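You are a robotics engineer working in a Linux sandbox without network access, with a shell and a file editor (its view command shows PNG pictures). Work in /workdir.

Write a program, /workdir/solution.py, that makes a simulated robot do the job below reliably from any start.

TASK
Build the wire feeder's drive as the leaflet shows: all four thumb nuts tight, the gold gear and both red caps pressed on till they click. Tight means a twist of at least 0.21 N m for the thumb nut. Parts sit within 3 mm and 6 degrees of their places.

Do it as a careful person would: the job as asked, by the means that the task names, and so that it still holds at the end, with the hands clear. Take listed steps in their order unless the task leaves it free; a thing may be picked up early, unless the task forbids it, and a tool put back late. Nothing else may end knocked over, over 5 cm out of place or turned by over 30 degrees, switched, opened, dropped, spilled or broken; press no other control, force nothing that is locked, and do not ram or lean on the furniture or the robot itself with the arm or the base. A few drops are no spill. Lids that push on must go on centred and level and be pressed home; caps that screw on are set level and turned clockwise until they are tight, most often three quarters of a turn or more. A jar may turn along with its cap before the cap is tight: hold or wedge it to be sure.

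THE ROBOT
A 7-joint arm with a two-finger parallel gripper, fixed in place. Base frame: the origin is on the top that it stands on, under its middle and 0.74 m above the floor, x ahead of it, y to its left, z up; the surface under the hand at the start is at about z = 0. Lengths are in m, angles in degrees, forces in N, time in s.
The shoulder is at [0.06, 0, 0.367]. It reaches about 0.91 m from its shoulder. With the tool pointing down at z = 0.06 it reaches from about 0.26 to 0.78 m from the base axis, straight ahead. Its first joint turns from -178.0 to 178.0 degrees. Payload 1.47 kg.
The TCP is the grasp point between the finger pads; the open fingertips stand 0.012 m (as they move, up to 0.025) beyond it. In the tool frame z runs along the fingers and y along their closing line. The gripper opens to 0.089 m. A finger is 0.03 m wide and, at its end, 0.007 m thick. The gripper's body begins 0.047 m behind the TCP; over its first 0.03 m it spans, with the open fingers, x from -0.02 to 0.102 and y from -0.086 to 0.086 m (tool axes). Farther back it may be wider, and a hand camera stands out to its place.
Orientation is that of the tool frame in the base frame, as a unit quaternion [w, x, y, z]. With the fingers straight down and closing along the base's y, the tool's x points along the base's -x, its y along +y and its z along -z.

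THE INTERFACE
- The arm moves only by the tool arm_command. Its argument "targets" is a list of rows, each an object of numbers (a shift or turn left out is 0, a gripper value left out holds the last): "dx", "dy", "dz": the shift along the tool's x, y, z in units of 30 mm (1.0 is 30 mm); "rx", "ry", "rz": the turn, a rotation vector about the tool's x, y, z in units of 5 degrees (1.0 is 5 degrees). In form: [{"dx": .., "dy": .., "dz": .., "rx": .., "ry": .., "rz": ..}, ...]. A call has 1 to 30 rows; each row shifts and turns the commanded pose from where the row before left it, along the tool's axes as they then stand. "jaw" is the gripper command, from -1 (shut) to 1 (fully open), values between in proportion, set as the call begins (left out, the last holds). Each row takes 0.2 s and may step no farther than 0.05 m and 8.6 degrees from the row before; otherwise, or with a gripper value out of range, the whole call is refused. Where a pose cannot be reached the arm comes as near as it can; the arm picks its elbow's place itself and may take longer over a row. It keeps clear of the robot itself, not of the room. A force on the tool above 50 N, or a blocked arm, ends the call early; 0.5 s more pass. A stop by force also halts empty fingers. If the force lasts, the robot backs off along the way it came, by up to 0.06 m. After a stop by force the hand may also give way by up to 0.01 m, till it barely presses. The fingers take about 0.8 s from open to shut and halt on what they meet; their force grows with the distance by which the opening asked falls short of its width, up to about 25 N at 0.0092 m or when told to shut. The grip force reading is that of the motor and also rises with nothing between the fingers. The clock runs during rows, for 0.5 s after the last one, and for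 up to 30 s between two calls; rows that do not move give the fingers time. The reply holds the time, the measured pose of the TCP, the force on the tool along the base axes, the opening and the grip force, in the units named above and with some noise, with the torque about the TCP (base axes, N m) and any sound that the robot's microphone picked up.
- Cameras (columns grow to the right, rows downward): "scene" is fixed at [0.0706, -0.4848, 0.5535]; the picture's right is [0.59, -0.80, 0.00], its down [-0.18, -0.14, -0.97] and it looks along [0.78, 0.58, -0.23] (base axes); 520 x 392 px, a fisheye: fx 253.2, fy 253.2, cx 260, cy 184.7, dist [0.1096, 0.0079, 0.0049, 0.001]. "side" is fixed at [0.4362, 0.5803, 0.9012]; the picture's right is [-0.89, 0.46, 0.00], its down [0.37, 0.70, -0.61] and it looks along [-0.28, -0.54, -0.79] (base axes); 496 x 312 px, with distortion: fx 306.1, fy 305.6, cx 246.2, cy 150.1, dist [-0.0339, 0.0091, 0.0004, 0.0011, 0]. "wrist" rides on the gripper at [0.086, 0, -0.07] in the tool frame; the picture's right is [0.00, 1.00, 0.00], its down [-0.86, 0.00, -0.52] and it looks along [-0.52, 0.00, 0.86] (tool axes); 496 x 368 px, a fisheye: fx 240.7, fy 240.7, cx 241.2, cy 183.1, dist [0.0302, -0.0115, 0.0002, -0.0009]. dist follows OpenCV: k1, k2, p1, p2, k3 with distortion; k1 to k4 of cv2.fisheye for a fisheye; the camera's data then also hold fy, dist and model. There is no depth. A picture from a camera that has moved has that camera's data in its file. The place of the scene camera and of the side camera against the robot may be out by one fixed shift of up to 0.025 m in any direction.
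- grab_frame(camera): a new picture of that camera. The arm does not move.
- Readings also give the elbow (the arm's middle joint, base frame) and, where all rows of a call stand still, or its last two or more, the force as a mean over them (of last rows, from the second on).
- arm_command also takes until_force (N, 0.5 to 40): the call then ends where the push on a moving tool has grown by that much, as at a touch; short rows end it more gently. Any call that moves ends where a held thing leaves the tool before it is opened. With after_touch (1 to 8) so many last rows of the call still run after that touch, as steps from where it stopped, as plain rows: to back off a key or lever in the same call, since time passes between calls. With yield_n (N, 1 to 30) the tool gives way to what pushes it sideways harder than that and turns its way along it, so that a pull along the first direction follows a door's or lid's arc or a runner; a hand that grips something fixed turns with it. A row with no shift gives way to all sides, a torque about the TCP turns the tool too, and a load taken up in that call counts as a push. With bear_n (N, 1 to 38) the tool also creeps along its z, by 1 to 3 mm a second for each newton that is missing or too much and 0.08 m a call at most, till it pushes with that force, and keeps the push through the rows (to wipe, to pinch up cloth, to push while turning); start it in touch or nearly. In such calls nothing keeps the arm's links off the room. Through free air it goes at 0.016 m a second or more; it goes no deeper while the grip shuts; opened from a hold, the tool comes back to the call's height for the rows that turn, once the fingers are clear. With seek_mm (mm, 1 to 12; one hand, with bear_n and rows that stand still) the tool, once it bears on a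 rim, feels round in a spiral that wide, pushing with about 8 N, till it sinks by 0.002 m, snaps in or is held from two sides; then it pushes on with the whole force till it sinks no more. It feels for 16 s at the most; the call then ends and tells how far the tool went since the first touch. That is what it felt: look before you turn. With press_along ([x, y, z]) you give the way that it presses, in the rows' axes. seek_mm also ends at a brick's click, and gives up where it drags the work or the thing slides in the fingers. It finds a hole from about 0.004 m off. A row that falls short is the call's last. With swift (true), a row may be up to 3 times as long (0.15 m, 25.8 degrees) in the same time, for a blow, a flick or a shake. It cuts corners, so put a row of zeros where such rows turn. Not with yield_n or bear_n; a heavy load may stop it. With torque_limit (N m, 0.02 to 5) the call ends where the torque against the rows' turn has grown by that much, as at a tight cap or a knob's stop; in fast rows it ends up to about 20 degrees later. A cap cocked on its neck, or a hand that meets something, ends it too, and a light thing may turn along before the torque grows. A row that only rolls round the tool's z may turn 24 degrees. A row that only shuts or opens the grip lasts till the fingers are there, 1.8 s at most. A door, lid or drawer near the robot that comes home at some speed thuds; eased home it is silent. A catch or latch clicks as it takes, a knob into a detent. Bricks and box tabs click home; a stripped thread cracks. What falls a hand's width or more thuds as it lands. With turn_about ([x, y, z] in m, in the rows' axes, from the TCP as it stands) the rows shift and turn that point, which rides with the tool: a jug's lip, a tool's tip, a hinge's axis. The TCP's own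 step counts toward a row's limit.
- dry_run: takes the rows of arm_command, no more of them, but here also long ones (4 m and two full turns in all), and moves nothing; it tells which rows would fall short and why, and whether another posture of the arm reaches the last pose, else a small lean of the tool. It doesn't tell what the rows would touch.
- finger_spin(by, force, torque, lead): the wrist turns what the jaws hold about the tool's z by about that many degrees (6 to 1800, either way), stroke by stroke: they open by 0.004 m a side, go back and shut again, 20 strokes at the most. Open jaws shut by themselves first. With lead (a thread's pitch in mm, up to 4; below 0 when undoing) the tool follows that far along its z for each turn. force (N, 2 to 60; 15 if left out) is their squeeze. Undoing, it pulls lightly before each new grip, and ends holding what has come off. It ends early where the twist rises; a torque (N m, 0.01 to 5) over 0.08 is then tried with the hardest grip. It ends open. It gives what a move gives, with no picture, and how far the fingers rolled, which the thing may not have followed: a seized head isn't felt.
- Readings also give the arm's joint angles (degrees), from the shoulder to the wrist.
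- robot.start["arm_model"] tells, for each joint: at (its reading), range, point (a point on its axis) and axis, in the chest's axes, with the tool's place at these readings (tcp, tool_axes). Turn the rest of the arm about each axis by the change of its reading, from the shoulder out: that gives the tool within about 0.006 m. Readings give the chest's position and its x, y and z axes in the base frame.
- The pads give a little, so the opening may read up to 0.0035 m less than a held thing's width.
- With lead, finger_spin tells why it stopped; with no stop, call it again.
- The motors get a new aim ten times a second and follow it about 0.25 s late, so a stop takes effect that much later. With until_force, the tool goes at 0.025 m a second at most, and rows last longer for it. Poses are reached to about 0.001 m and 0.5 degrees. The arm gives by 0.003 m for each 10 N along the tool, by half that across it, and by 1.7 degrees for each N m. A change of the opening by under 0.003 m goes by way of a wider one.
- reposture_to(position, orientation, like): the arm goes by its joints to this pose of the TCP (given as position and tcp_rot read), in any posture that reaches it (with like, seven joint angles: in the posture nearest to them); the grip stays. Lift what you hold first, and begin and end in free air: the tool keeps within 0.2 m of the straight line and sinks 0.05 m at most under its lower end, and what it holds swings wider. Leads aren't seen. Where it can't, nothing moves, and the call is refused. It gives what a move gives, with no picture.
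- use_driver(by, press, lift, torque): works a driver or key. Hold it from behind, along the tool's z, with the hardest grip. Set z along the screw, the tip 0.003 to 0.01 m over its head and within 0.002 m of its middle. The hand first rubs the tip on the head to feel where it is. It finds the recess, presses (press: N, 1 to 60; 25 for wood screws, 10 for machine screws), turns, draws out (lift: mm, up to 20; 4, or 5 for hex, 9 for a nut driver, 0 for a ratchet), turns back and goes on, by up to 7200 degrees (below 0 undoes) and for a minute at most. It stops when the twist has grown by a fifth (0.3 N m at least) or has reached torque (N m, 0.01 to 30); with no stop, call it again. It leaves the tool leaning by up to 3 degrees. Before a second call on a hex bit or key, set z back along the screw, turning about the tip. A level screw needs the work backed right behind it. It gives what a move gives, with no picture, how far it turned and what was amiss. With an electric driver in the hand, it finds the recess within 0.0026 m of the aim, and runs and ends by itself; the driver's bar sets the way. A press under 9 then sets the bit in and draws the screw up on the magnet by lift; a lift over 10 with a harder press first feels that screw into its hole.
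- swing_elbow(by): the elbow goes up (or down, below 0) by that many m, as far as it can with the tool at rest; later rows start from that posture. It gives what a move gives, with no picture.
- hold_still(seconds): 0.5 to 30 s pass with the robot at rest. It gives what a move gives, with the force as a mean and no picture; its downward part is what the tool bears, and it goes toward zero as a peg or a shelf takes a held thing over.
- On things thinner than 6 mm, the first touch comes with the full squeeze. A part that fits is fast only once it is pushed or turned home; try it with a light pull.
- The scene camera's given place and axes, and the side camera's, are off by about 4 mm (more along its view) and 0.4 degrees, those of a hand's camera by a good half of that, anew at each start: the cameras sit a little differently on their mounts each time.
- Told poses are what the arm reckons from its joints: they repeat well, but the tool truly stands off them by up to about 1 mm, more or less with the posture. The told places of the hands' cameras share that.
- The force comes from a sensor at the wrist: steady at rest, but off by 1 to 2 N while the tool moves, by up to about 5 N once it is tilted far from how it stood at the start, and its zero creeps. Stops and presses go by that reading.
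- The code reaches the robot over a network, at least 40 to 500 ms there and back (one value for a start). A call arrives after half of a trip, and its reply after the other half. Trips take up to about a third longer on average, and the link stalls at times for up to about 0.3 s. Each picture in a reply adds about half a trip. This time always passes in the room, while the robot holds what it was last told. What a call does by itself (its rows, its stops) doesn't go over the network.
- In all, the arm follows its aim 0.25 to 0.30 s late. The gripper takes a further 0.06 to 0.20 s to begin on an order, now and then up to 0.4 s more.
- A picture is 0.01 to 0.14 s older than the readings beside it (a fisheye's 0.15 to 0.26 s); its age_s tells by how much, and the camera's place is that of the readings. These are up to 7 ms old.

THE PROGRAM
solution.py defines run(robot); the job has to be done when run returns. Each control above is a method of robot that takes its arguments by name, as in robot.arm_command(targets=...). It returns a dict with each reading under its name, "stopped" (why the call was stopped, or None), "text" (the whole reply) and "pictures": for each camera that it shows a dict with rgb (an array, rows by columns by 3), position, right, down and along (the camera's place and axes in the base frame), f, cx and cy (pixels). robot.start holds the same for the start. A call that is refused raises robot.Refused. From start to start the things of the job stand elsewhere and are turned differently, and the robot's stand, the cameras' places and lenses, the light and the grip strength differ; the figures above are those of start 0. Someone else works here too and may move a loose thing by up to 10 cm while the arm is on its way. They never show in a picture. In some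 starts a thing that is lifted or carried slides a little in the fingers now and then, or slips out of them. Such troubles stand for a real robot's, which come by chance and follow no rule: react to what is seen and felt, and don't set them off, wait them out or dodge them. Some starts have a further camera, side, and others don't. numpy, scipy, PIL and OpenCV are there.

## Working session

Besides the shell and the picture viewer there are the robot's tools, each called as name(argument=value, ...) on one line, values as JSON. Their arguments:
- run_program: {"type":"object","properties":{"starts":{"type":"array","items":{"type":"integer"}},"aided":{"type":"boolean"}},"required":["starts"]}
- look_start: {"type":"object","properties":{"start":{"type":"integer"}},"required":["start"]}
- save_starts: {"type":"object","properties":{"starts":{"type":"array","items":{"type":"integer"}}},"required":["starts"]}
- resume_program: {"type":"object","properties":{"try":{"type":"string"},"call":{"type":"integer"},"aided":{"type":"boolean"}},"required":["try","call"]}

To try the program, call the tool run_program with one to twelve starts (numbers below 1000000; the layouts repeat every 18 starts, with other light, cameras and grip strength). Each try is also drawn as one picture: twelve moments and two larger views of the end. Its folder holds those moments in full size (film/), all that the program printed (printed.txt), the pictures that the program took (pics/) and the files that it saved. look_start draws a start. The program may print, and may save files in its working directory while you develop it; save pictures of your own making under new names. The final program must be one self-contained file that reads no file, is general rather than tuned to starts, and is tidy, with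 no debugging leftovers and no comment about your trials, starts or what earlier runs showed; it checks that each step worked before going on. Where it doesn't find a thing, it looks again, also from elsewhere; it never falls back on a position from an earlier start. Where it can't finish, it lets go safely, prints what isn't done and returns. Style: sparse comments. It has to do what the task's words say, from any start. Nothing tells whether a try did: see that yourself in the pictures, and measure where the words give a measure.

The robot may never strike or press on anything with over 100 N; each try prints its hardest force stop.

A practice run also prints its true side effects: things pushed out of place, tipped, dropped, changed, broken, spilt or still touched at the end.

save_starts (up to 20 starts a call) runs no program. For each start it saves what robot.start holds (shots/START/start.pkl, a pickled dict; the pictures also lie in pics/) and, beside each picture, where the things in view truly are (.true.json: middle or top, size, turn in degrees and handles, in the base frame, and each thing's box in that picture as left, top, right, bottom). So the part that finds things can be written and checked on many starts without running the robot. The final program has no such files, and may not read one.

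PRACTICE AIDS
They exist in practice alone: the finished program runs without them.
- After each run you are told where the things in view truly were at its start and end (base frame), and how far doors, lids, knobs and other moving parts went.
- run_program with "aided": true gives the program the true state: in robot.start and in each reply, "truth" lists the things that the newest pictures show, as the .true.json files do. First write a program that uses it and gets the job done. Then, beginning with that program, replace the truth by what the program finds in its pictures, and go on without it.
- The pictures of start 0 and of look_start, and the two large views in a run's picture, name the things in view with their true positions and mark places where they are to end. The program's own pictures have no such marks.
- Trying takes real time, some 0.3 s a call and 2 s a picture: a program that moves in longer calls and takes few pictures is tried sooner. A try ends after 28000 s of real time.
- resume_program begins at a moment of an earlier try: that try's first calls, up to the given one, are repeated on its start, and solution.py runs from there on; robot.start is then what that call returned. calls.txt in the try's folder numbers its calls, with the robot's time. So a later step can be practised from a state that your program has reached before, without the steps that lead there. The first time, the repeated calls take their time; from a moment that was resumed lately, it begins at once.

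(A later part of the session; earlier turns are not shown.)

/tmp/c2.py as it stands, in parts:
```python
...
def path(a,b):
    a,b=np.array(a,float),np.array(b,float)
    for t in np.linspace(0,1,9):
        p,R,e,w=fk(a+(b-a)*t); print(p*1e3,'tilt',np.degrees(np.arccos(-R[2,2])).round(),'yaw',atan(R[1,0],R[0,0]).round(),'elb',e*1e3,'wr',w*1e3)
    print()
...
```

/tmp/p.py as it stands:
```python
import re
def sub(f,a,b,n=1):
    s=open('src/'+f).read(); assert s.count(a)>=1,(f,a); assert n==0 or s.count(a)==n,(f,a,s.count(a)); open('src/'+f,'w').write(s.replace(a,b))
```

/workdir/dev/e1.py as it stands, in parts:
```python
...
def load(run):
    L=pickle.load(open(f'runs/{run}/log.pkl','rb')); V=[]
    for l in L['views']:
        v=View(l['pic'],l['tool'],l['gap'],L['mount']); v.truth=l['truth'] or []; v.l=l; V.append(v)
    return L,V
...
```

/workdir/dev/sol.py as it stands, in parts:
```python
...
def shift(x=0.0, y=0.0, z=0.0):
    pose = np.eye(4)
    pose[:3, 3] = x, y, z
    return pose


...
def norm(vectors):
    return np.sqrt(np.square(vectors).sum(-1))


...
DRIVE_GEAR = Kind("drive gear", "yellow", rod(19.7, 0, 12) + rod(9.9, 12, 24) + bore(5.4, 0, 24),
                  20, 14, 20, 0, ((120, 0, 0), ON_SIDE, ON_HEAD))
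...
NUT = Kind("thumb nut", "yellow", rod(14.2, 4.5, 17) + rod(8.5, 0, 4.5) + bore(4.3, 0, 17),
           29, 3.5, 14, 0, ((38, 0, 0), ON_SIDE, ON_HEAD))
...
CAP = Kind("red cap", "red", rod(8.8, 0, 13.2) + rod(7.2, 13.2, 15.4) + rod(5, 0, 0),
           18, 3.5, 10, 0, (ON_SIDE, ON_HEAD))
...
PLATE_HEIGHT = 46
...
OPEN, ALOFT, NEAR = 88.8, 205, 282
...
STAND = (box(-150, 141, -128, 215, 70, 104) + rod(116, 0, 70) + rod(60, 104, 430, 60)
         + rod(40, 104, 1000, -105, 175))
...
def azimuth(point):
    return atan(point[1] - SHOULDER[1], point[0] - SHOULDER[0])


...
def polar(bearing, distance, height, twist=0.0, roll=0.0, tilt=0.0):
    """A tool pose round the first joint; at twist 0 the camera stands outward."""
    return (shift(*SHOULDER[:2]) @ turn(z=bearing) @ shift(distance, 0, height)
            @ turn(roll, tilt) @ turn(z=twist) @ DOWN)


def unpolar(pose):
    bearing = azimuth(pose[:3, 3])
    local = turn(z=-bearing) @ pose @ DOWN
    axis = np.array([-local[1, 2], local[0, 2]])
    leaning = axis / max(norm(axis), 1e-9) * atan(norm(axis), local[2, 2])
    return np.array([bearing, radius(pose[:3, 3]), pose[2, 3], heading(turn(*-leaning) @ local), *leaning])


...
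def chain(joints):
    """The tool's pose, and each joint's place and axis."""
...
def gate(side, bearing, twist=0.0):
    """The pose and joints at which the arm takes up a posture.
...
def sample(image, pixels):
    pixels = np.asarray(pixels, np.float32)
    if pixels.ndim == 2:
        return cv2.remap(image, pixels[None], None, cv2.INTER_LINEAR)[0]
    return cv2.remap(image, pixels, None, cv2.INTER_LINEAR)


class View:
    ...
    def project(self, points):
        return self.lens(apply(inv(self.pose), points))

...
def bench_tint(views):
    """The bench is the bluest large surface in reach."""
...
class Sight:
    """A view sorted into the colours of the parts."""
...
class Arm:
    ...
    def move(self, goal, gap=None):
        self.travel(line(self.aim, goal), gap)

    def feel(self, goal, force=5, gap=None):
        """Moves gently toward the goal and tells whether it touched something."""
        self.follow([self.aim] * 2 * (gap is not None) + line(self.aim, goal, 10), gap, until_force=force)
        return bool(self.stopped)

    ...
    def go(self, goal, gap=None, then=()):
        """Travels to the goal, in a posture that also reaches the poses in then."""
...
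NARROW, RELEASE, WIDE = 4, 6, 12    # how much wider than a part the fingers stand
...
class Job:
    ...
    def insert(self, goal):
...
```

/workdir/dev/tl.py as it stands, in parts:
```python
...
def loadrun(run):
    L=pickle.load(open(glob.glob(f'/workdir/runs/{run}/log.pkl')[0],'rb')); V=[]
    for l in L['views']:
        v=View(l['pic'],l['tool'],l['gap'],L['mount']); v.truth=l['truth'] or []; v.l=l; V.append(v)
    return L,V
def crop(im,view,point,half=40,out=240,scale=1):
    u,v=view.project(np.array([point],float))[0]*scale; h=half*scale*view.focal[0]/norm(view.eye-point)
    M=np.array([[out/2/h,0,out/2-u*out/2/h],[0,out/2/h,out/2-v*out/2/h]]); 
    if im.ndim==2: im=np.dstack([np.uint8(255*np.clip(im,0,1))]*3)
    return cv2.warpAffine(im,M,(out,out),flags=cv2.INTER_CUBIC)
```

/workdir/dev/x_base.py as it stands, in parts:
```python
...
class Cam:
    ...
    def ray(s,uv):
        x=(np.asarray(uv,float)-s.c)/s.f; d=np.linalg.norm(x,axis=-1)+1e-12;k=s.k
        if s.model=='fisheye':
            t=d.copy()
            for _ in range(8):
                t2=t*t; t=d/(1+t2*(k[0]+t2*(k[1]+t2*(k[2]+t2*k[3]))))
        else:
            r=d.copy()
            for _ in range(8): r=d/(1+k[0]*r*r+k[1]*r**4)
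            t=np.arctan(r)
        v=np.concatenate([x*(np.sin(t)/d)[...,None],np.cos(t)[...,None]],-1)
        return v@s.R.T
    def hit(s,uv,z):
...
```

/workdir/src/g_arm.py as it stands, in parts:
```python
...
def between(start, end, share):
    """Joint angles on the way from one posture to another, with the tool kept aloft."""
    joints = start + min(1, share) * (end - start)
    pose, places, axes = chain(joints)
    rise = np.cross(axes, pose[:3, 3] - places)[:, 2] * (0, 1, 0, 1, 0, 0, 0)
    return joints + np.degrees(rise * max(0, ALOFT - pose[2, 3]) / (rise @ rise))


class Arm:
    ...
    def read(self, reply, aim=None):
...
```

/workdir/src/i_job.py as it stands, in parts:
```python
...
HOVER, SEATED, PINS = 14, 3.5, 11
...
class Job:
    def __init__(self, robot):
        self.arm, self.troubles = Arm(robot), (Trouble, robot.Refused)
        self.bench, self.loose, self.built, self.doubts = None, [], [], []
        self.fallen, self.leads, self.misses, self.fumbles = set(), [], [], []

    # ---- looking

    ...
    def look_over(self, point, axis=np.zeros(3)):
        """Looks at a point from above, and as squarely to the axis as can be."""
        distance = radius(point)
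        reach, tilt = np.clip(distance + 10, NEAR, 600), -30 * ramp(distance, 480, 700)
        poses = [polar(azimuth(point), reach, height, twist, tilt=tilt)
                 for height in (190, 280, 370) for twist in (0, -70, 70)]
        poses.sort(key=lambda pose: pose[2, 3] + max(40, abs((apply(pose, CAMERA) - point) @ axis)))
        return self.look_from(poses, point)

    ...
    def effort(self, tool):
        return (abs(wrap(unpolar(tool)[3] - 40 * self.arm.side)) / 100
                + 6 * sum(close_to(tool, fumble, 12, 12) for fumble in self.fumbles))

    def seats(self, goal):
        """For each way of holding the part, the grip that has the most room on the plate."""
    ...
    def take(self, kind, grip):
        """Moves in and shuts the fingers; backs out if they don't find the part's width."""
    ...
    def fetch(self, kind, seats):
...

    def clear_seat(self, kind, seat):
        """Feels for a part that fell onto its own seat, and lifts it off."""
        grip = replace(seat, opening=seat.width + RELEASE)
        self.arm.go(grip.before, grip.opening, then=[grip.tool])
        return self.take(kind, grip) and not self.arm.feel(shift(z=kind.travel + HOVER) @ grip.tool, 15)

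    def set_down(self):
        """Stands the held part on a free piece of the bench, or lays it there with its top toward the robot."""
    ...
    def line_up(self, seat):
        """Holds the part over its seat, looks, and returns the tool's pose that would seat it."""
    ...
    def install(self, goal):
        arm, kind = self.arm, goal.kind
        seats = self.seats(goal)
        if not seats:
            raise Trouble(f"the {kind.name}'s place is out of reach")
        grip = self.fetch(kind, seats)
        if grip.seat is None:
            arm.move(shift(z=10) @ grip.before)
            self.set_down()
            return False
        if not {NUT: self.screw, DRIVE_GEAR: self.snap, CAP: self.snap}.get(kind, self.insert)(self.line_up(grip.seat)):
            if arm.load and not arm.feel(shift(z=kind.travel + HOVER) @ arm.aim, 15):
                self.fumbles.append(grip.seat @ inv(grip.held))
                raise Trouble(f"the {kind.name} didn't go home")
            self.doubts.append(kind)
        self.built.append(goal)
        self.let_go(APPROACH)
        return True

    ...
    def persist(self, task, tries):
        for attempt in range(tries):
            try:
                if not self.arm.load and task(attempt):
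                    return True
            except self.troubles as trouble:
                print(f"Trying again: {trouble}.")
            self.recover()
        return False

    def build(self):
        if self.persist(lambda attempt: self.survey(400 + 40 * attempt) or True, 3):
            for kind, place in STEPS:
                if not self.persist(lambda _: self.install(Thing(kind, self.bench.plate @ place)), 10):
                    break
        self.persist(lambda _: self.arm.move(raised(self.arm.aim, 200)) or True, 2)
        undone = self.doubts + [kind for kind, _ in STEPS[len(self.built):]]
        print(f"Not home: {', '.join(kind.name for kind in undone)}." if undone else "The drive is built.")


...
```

```bash
cd /workdir && n=$(grep -n "\[-66, 44, 122" runs/029_start11/out.txt | head -1 | cut -d: -f1); sed -n "$((n-30)),$((n+22))p" runs/029_start11/out.txt | grep -v "^         \|found \| pic " | sed "s/  */ /g; s/'position.*'like'//; s/F \[[^]]*\] Tz [-0-9.]* //" | cut -c1-170
```

```text
 616.4 ===== step 8 thumb nut 0.1s [([54.0, 307.0, 102.0, -14.0], -9.8)]
 616.4 grip 0.1s thumb nut [353.1 282.1 8.5] yaw -0 lean 0 sc 0.64+0.03 ([44.0, 407.0, 28.0, -34.0, -0.0, 0.0], -9.4, '')
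 619.9 #410 arm 13 rz70 {'jaw': -0.08} [353. 281.8 77.8] gap 40.7/0.0 [21, 22, 20, 141, -21, 20, 49] 
 621.0 grip 0.0s thumb nut [352.6 282.3 8.5] yaw -0 lean 0 sc 0.78+0.10 ([44.0, 407.0, 28.0, -34.0, -0.0, 0.0], -9.4, '')
 622.7 #413 arm 1 rz0 {'jaw': -0.08} [352.3 282.8 78.9] gap 40.7/0.1 [21, 21, 20, 141, -22, 20, 50] 
 625.3 #414 arm 6 rz0 {'until_force': 5} [352.9 282.1 28. ] gap 40.7/0.2 [28, 30, 11, 139, -28, 12, 55] 
 626.5 #415 arm 1 rz0 {'jaw': -1.0} [352.9 282. 28.1] gap 28.0/28.1 [28, 30, 11, 139, -28, 13, 55] 
 627.6 #416 arm 2 rz0 [352.4 281.9 87.9] gap 28.0/28.0 [20, 19, 21, 142, -20, 21, 48] 
 632.2 #417 arm 20 rz-104 [268.3 240.1 135.1] gap 28.0/28.1 [31, -4, 19, 160, 3, 24, -68] 
 633.6 #418 arm 1 rz0 {'jaw': 1.0} [268.4 240. 135.1] gap 88.8/0.1 [31, -4, 19, 160, 3, 24, -68] 
 636.2 #419 arm 10 rz67 [258.7 216. 149.2] gap 88.8/0.1 [25, -13, 25, 164, 11, 28, -8] 
 641.0 #422 arm 15 rz-100 [259. 215.9 150.5] gap 88.8/0.1 [40, -12, 9, 164, 4, 28, -103] 
 648.2 #425 arm 27 rz200 [258.3 215.6 150.9] gap 88.8/0.1 [8, -16, 45, 164, 23, 30, 84] 
 649.2 ===== step 8 thumb nut 0.1s [([45.0, 255.0, 102.0, 5.0], -10.0)]
 649.2 grip 0.0s thumb nut [ 30.2 362.5 8.5] yaw -0 lean 0 sc 0.71+0.05 ([95.0, 364.0, 28.0, -5.0, -0.0, 0.0], -9.9, '')
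 654.3 #428 arm 21 rz-143 {'jaw': -0.08} [ 31.3 363.3 78.9] gap 40.7/0.2 [42, 23, 45, 147, -46, 23, 38] 
 655.4 grip 0.0s thumb nut [ 30.2 362.4 8.5] yaw -0 lean 0 sc 0.80+0.10 ([95.0, 364.0, 28.0, -5.0, -0.0, 0.0], -9.9, '')
 656.9 #431 arm 1 rz-0 {'jaw': -0.08} [ 29.6 362.6 77.3] gap 40.7/0.1 [43, 23, 44, 147, -47, 22, 39] 
 659.5 #432 arm 5 rz-0 {'until_force': 5} [ 29.8 363.2 27.7] gap 40.7/0.1 [53, 33, 31, 142, -63, 19, 52] 
 660.6 #433 arm 1 rz0 {'jaw': -1.0} [ 29.8 363.2 27.8] gap 28.4/27.6 [53, 33, 31, 142, -63, 19, 51] 
 661.6 #434 arm 2 rz0 [ 30.2 362.4 87.8] gap 28.4/27.9 [39, 21, 48, 148, -44, 23, 36] 
 663.9 #435 arm 7 rz4 [200.8 243.6 204.4] gap 28.4/27.4 [-66, 44, 122, 161, -46, 56, 8] 
 665.6 #436 rep 0 rz0 [369.7 393.3 291.7] gap 28.4/27.7 [-35, 39, 91, 122, -32, 52, -2] 
 667.8 #439 rep 0 rz0 [429.5 482.7 640.7] gap 28.4/27.5 [-19, -5, 75, 89, -28, 50, -5] 
 669.2 #443 rep 0 rz0 [351.1 489.8 615. ] gap 28.4/27.8 [-14, -24, 71, 99, -27, 50, -6] 
```

```bash
cd /workdir && python3 - <<'E'
exec(open('/tmp/p.py').read())
sub('g_arm.py','''    pose, places, axes = chain(joints)
    rise = np.cross(axes, pose[:3, 3] - places)[:, 2] * (0, 1, 0, 1, 0, 0, 0)
    return joints + np.degrees(rise * max(0, ALOFT - pose[2, 3]) / (rise @ rise))
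''','''    for _ in range(8):
        pose, places, axes = chain(joints)
        if pose[2, 3] > ALOFT - 2:
            break
        rise = np.cross(axes, pose[:3, 3] - places)[:, 2] * (0, 1, 0, 1, 0, 0, 0)
        joints = joints + np.clip(np.degrees(rise * (ALOFT - pose[2, 3]) / (rise @ rise)), -8, 8)
    return joints
''')
E
./build.sh && cat > /tmp/a.py <<'E'
import sys; sys.path.insert(0,'/workdir/dev')
from tl import *
np.set_printoptions(precision=0)
for a in ([-66,44,122,161,-46,56,8],[-83,-44,118,130,61,45,122],[-100,30,154,163,-20,45,0]):
  a=np.array(a,float); b=gate(0,round(unpolar(chain(a)[0])[0]/20)*20,0)[1]
  for s in np.linspace(0,1,9):
    q=between(a,b,s); print(q,unpolar(chain(q)[0]))
  print()
E
OPENBLAS_NUM_THREADS=1 python3 /tmp/a.py
```

```text
[-66.  44. 122. 161. -46.  56.   8.] [ 60. 282. 203.  27.  -0.  -0.]
[-50.  43. 107. 151. -40.  54.   7.] [ 63. 325. 205.  20.   9.   2.]
[-34.  44.  92. 138. -34.  53.   6.] [ 63. 392. 207.  14.  17.   2.]
[-19.  -2.  76. 140. -29.  51.   5.] [ 47. 386. 209.  26. -24.   1.]
[ -3.  -8.  61. 145. -23.  49.   4.] [ 46. 357. 205.  24. -25.   2.]
[ 13. -13.  46. 149. -17.  47.   3.] [ 47. 341. 211.  20. -23.   1.]
[ 28. -17.  30. 155. -12.  46.   2.] [ 49. 313. 205.  15. -17.   2.]
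[ 44. -21.  15. 159.  -6.  44.   1.] [ 53. 301. 210.   8. -10.   1.]
[ 60. -26.   0. 164.   0.  42.  -0.] [ 60. 282. 205.   0.  -0.   0.]

[-83. -33. 118. 118.  61.  45. 122.] [  43.  553.  208. -167.   10.  -16.]
[-68. -39. 103. 126.  53.  45. 107.] [  39.  502.  204. -142.   -2.  -11.]
[-52. -40.  88. 138.  46.  44.  92.] [  34.  432.  214. -121.   -9.   -8.]
[-37. -37.  74. 143.  38.  44.  76.] [  34.  416.  255. -101.  -10.  -11.]
[-22. -35.  59. 147.  30.  44.  61.] [ 35. 395. 278. -81.  -9. -12.]
[ -6. -33.  44. 151.  23.  43.  46.] [ 35. 371. 281. -61.  -7. -12.]
[  9. -31.  30. 155.  15.  43.  30.] [ 36. 346. 267. -40.  -4. -10.]
[ 25. -28.  15. 160.   8.  43.  15.] [ 38. 317. 240. -20.  -2.  -6.]
[ 40. -26.   0. 164.   0.  42.   0.] [ 40. 282. 205.   0.  -0.   0.]

[-100.   30.  154.  163.  -20.   45.    0.] [ 56. 286. 213.  16.  -1.  -1.]
[-80.  27. 135. 158. -18.  45.  -0.] [ 61. 308. 210.  10.   7.   1.]
[-60.  26. 116. 152. -15.  44.  -0.] [ 64. 336. 206.   5.  13.   1.]
[-40.  24.  96. 142. -13.  44.  -0.] [ 63. 384. 207.   3.  16.   1.]
[-20. -15.  77. 144. -10.  44.  -0.] [ 47. 375. 206.  17. -22.   0.]
[  0. -17.  58. 150.  -8.  43.  -0.] [ 47. 348. 210.  15. -20.   0.]
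[ 20. -20.  38. 156.  -5.  43.  -0.] [ 49. 319. 208.  12. -16.   0.]
[ 40. -22.  19. 160.  -3.  43.  -0.] [ 53. 301. 208.   7.  -9.   0.]
[ 60. -26.   0. 164.  -0.  42.  -0.] [ 60. 282. 205.   0.  -0.   0.]
```

```bash
cd /workdir && python3 - <<'E'
exec(open('/tmp/p.py').read())
sub('g_arm.py','''* (0, 1, 0, 1, 0, 0, 0)''','''* (0, start[5] * end[5] < 0, 0, 1, 0, 0, 0)''')
E
./build.sh && OPENBLAS_NUM_THREADS=1 python3 /tmp/a.py | head -10
cat > /tmp/b.py <<'E'
import sys; sys.path.insert(0,'/workdir/dev')
from tl import *
L,V=loadrun('029_start11')
tint=bench_tint(V[:9])
ims=[]
for i in (29,30,31,32,33,34):
    v=V[i]; t=[t for t in v.truth if t['name']=='drive gear']
    if not t: continue
    p=np.array(t[0]['centre'])*1000
    s=Sight(v,tint,STAND)
    u=v.project([p+(14,0,0),p+(0,14,0),p+(-14,0,0),p+(0,-14,0),p+(40,0,0)]); print(i,sample(v.smooth,u).round().tolist())
    ims.append(np.vstack([crop(np.ascontiguousarray(v.rgb[...,::-1]),v,p),crop(s.layers['yellow'],v,p),crop(s.layers['white'],v,p)]))
cv2.imwrite('/tmp/x.png',np.hstack(ims))
E
OPENBLAS_NUM_THREADS=1 python3 /tmp/b.py
```

```text
[-66.  44. 122. 161. -46.  56.   8.] [ 60. 282. 203.  27.  -0.  -0.]
[-50.  35. 107. 147. -40.  54.   7.] [ 58. 345. 207.  23.   2.   2.]
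[-34.  26.  92. 137. -34.  53.   6.] [ 55. 397. 205.  20.  -0.   3.]
[-19.  18.  76. 132. -29.  51.   5.] [ 54. 429. 208.  18.  -5.   2.]
[ -3.   9.  61. 132. -23.  49.   4.] [ 53. 426. 208.  17. -10.   3.]
[ 13.   0.  46. 138. -17.  47.   3.] [ 53. 395. 205.  15. -13.   3.]
[ 28.  -9.  30. 147. -12.  46.   2.] [ 53. 351. 204.  12. -13.   3.]
[ 44. -17.  15. 155.  -6.  44.   1.] [ 54. 316. 208.   8.  -9.   2.]
[ 60. -26.   0. 164.   0.  42.  -0.] [ 60. 282. 205.   0.  -0.   0.]

29 [[118.0, 72.0, 21.0], [137.0, 87.0, 31.0], [128.0, 80.0, 24.0], [127.0, 75.0, 19.0], [85.0, 91.0, 93.0]]
30 [[116.0, 72.0, 19.0], [245.0, 238.0, 221.0], [214.0, 194.0, 170.0], [244.0, 238.0, 195.0], [97.0, 98.0, 98.0]]
31 [[201.0, 144.0, 58.0], [221.0, 159.0, 64.0], [228.0, 167.0, 71.0], [221.0, 162.0, 67.0], [102.0, 104.0, 105.0]]
32 [[109.0, 66.0, 16.0], [239.0, 233.0, 218.0], [226.0, 211.0, 187.0], [239.0, 234.0, 197.0], [98.0, 97.0, 98.0]]
33 [[193.0, 139.0, 55.0], [205.0, 148.0, 61.0], [214.0, 157.0, 65.0], [212.0, 157.0, 67.0], [93.0, 96.0, 95.0]]
34 [[92.0, 54.0, 11.0], [211.0, 207.0, 193.0], [189.0, 172.0, 148.0], [212.0, 207.0, 174.0], [83.0, 84.0, 83.0]]
```

View /tmp/x.png

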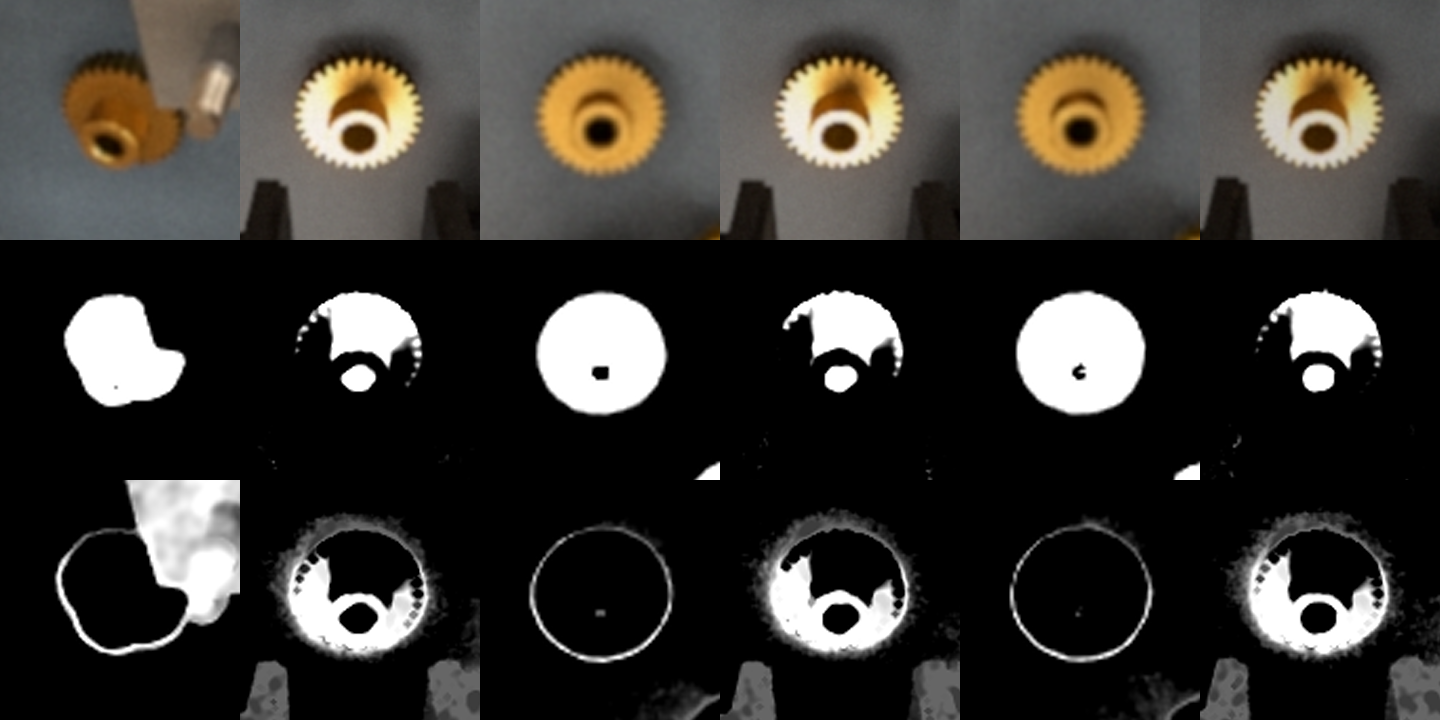

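```bash
cd /workdir && cp -r src dev/src_v4 && python3 - <<'E'
exec(open('/tmp/p.py').read())
f='i_job.py'
sub(f,'''        self.fallen, self.leads, self.misses, self.fumbles = set(), [], [], []
''','''        self.fallen, self.leads, self.misses, self.fumbles = set(), [], [], []
        self.twist = 0
''')
sub(f,'''        poses = [polar(azimuth(point), reach, height, twist, tilt=tilt)''','''        poses = [polar(azimuth(point), reach, height, self.twist + twist, tilt=tilt)''')
sub(f,'''unpolar(tool)[3] - 40 * self.arm.side)) / 100''','''unpolar(tool)[3] - 40 * self.arm.side - self.twist)) / 100''')
sub(f,'''    def clear_seat(self, kind, seat):
        """Feels for a part that fell onto its own seat, and lifts it off."""
        grip = replace(seat, opening=seat.width + RELEASE)
        self.arm.go(grip.before, grip.opening, then=[grip.tool])
        return self.take(kind, grip) and not self.arm.feel(shift(z=kind.travel + HOVER) @ grip.tool, 15)
''','''    def reclaim(self, kind, seat):
        """Feels on the seat for a part that was lost over it."""
        if not any(lead[2] > PLATE_HEIGHT and norm(lead[:2] - seat.tool[:2, 3]) < 40 for lead in self.leads):
            return False
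        grip = replace(seat, opening=seat.width + RELEASE)
        self.arm.go(grip.before, grip.opening, then=[grip.tool])
        return self.take(kind, grip)

    def lift_off(self):
        """Pulls the held part gently off its seat; tells whether it came."""
        return not self.arm.feel(shift(z=self.arm.load.kind.travel + HOVER) @ self.arm.aim, 15)
''')
sub(f,'''        grip = self.fetch(kind, seats)
        if grip.seat is None:
            arm.move(shift(z=10) @ grip.before)
            self.set_down()
            return False
        if not {NUT: self.screw, DRIVE_GEAR: self.snap, CAP: self.snap}.get(kind, self.insert)(self.line_up(grip.seat)):
            if arm.load and not arm.feel(shift(z=kind.travel + HOVER) @ arm.aim, 15):
''','''        reclaimed = self.reclaim(kind, seats[0])
        grip = seats[0] if reclaimed else self.fetch(kind, seats)
        if grip.seat is None:
            arm.move(shift(z=10) @ grip.before)
            self.set_down()
            return False
        tool = grip.tool if reclaimed and not self.lift_off() else self.line_up(grip.seat)
        if not {NUT: self.screw, DRIVE_GEAR: self.snap, CAP: self.snap}.get(kind, self.insert)(tool):
            if arm.load and self.lift_off():
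''')
sub(f,'''        for attempt in range(tries):
            try:''','''        for attempt in range(tries):
            self.twist = (0, 50, -50)[attempt % 3]
            try:''')
sub(f,'''self.bench.plate @ place)), 10):''','''self.bench.plate @ place)), 15):''')
E
./build.sh; cat dev/t7.py; ls runs/ | tail -12; grep -h "DROP" runs/029*/out.txt | wc -l
```

```text
def DEV(job):
    arm = job.arm
    job.persist(lambda a: job.survey(400) or True, 3); P = job.bench.plate
    rng = np.random.default_rng(int(abs(arm.robot.start['position'][0]) * 1e4))
    import os, re
    k = STAGES[min(STAGES, key=lambda p: norm(np.array(p) - P[:2, 3]))]
    for kind, place in STEPS[:k]:
        if not job.persist(lambda _: job.install(Thing(kind, P @ place)), 4): return
    xs = rng.permutation([-72, -24, 24, 72])
    for (kind, place), x in zip(STEPS[k:k + 4], xs):
        try:
            job.fetch(kind, job.seats(Thing(kind, P @ place)))
            arm.move(shift(z=60) @ arm.aim)
            p = apply(P, (x, rng.uniform(-45, 45), 0))
            arm.go(polar(azimuth(p), max(radius(p), 170), 132 + arm.load.kind.tips, 40 + rng.uniform(-40, 40)))
            arm.load = None; arm.grip(OPEN)
            m = P[:3, 3]; n = len(_VIEWS)
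            for twist in (0, 100, -100):
                arm.go(polar(azimuth(m), max(radius(m), NEAR), 150, twist)); arm.look()
            for t in arm.robot.truth:
                c = apply(inv(P), 1000 * np.array(t['centre']))
                if t['name'] == kind.name.replace('red', 'roll') and norm(c) < 150 and all(norm(apply(P, c) - b.middle) > 3 for b in job.built):
                    print('DROP', n, kind.name, c, t['tilt'])
        except Exception as e:
            print(kind.name, repr(e)); arm.load = None
    job.built = []
STAGES = {(302,-66): 1, (372,9): 4, (261,118): 4, (405,112): 6, (259,215): 8, (261,316): 8, (339,-29): 12, (262,-100): 14}
028_start96
028_start97
028_start98
028_start99
029_start1
029_start104
029_start11
029_start12
029_start13
029_start2
029_start4
029_start6
0
```

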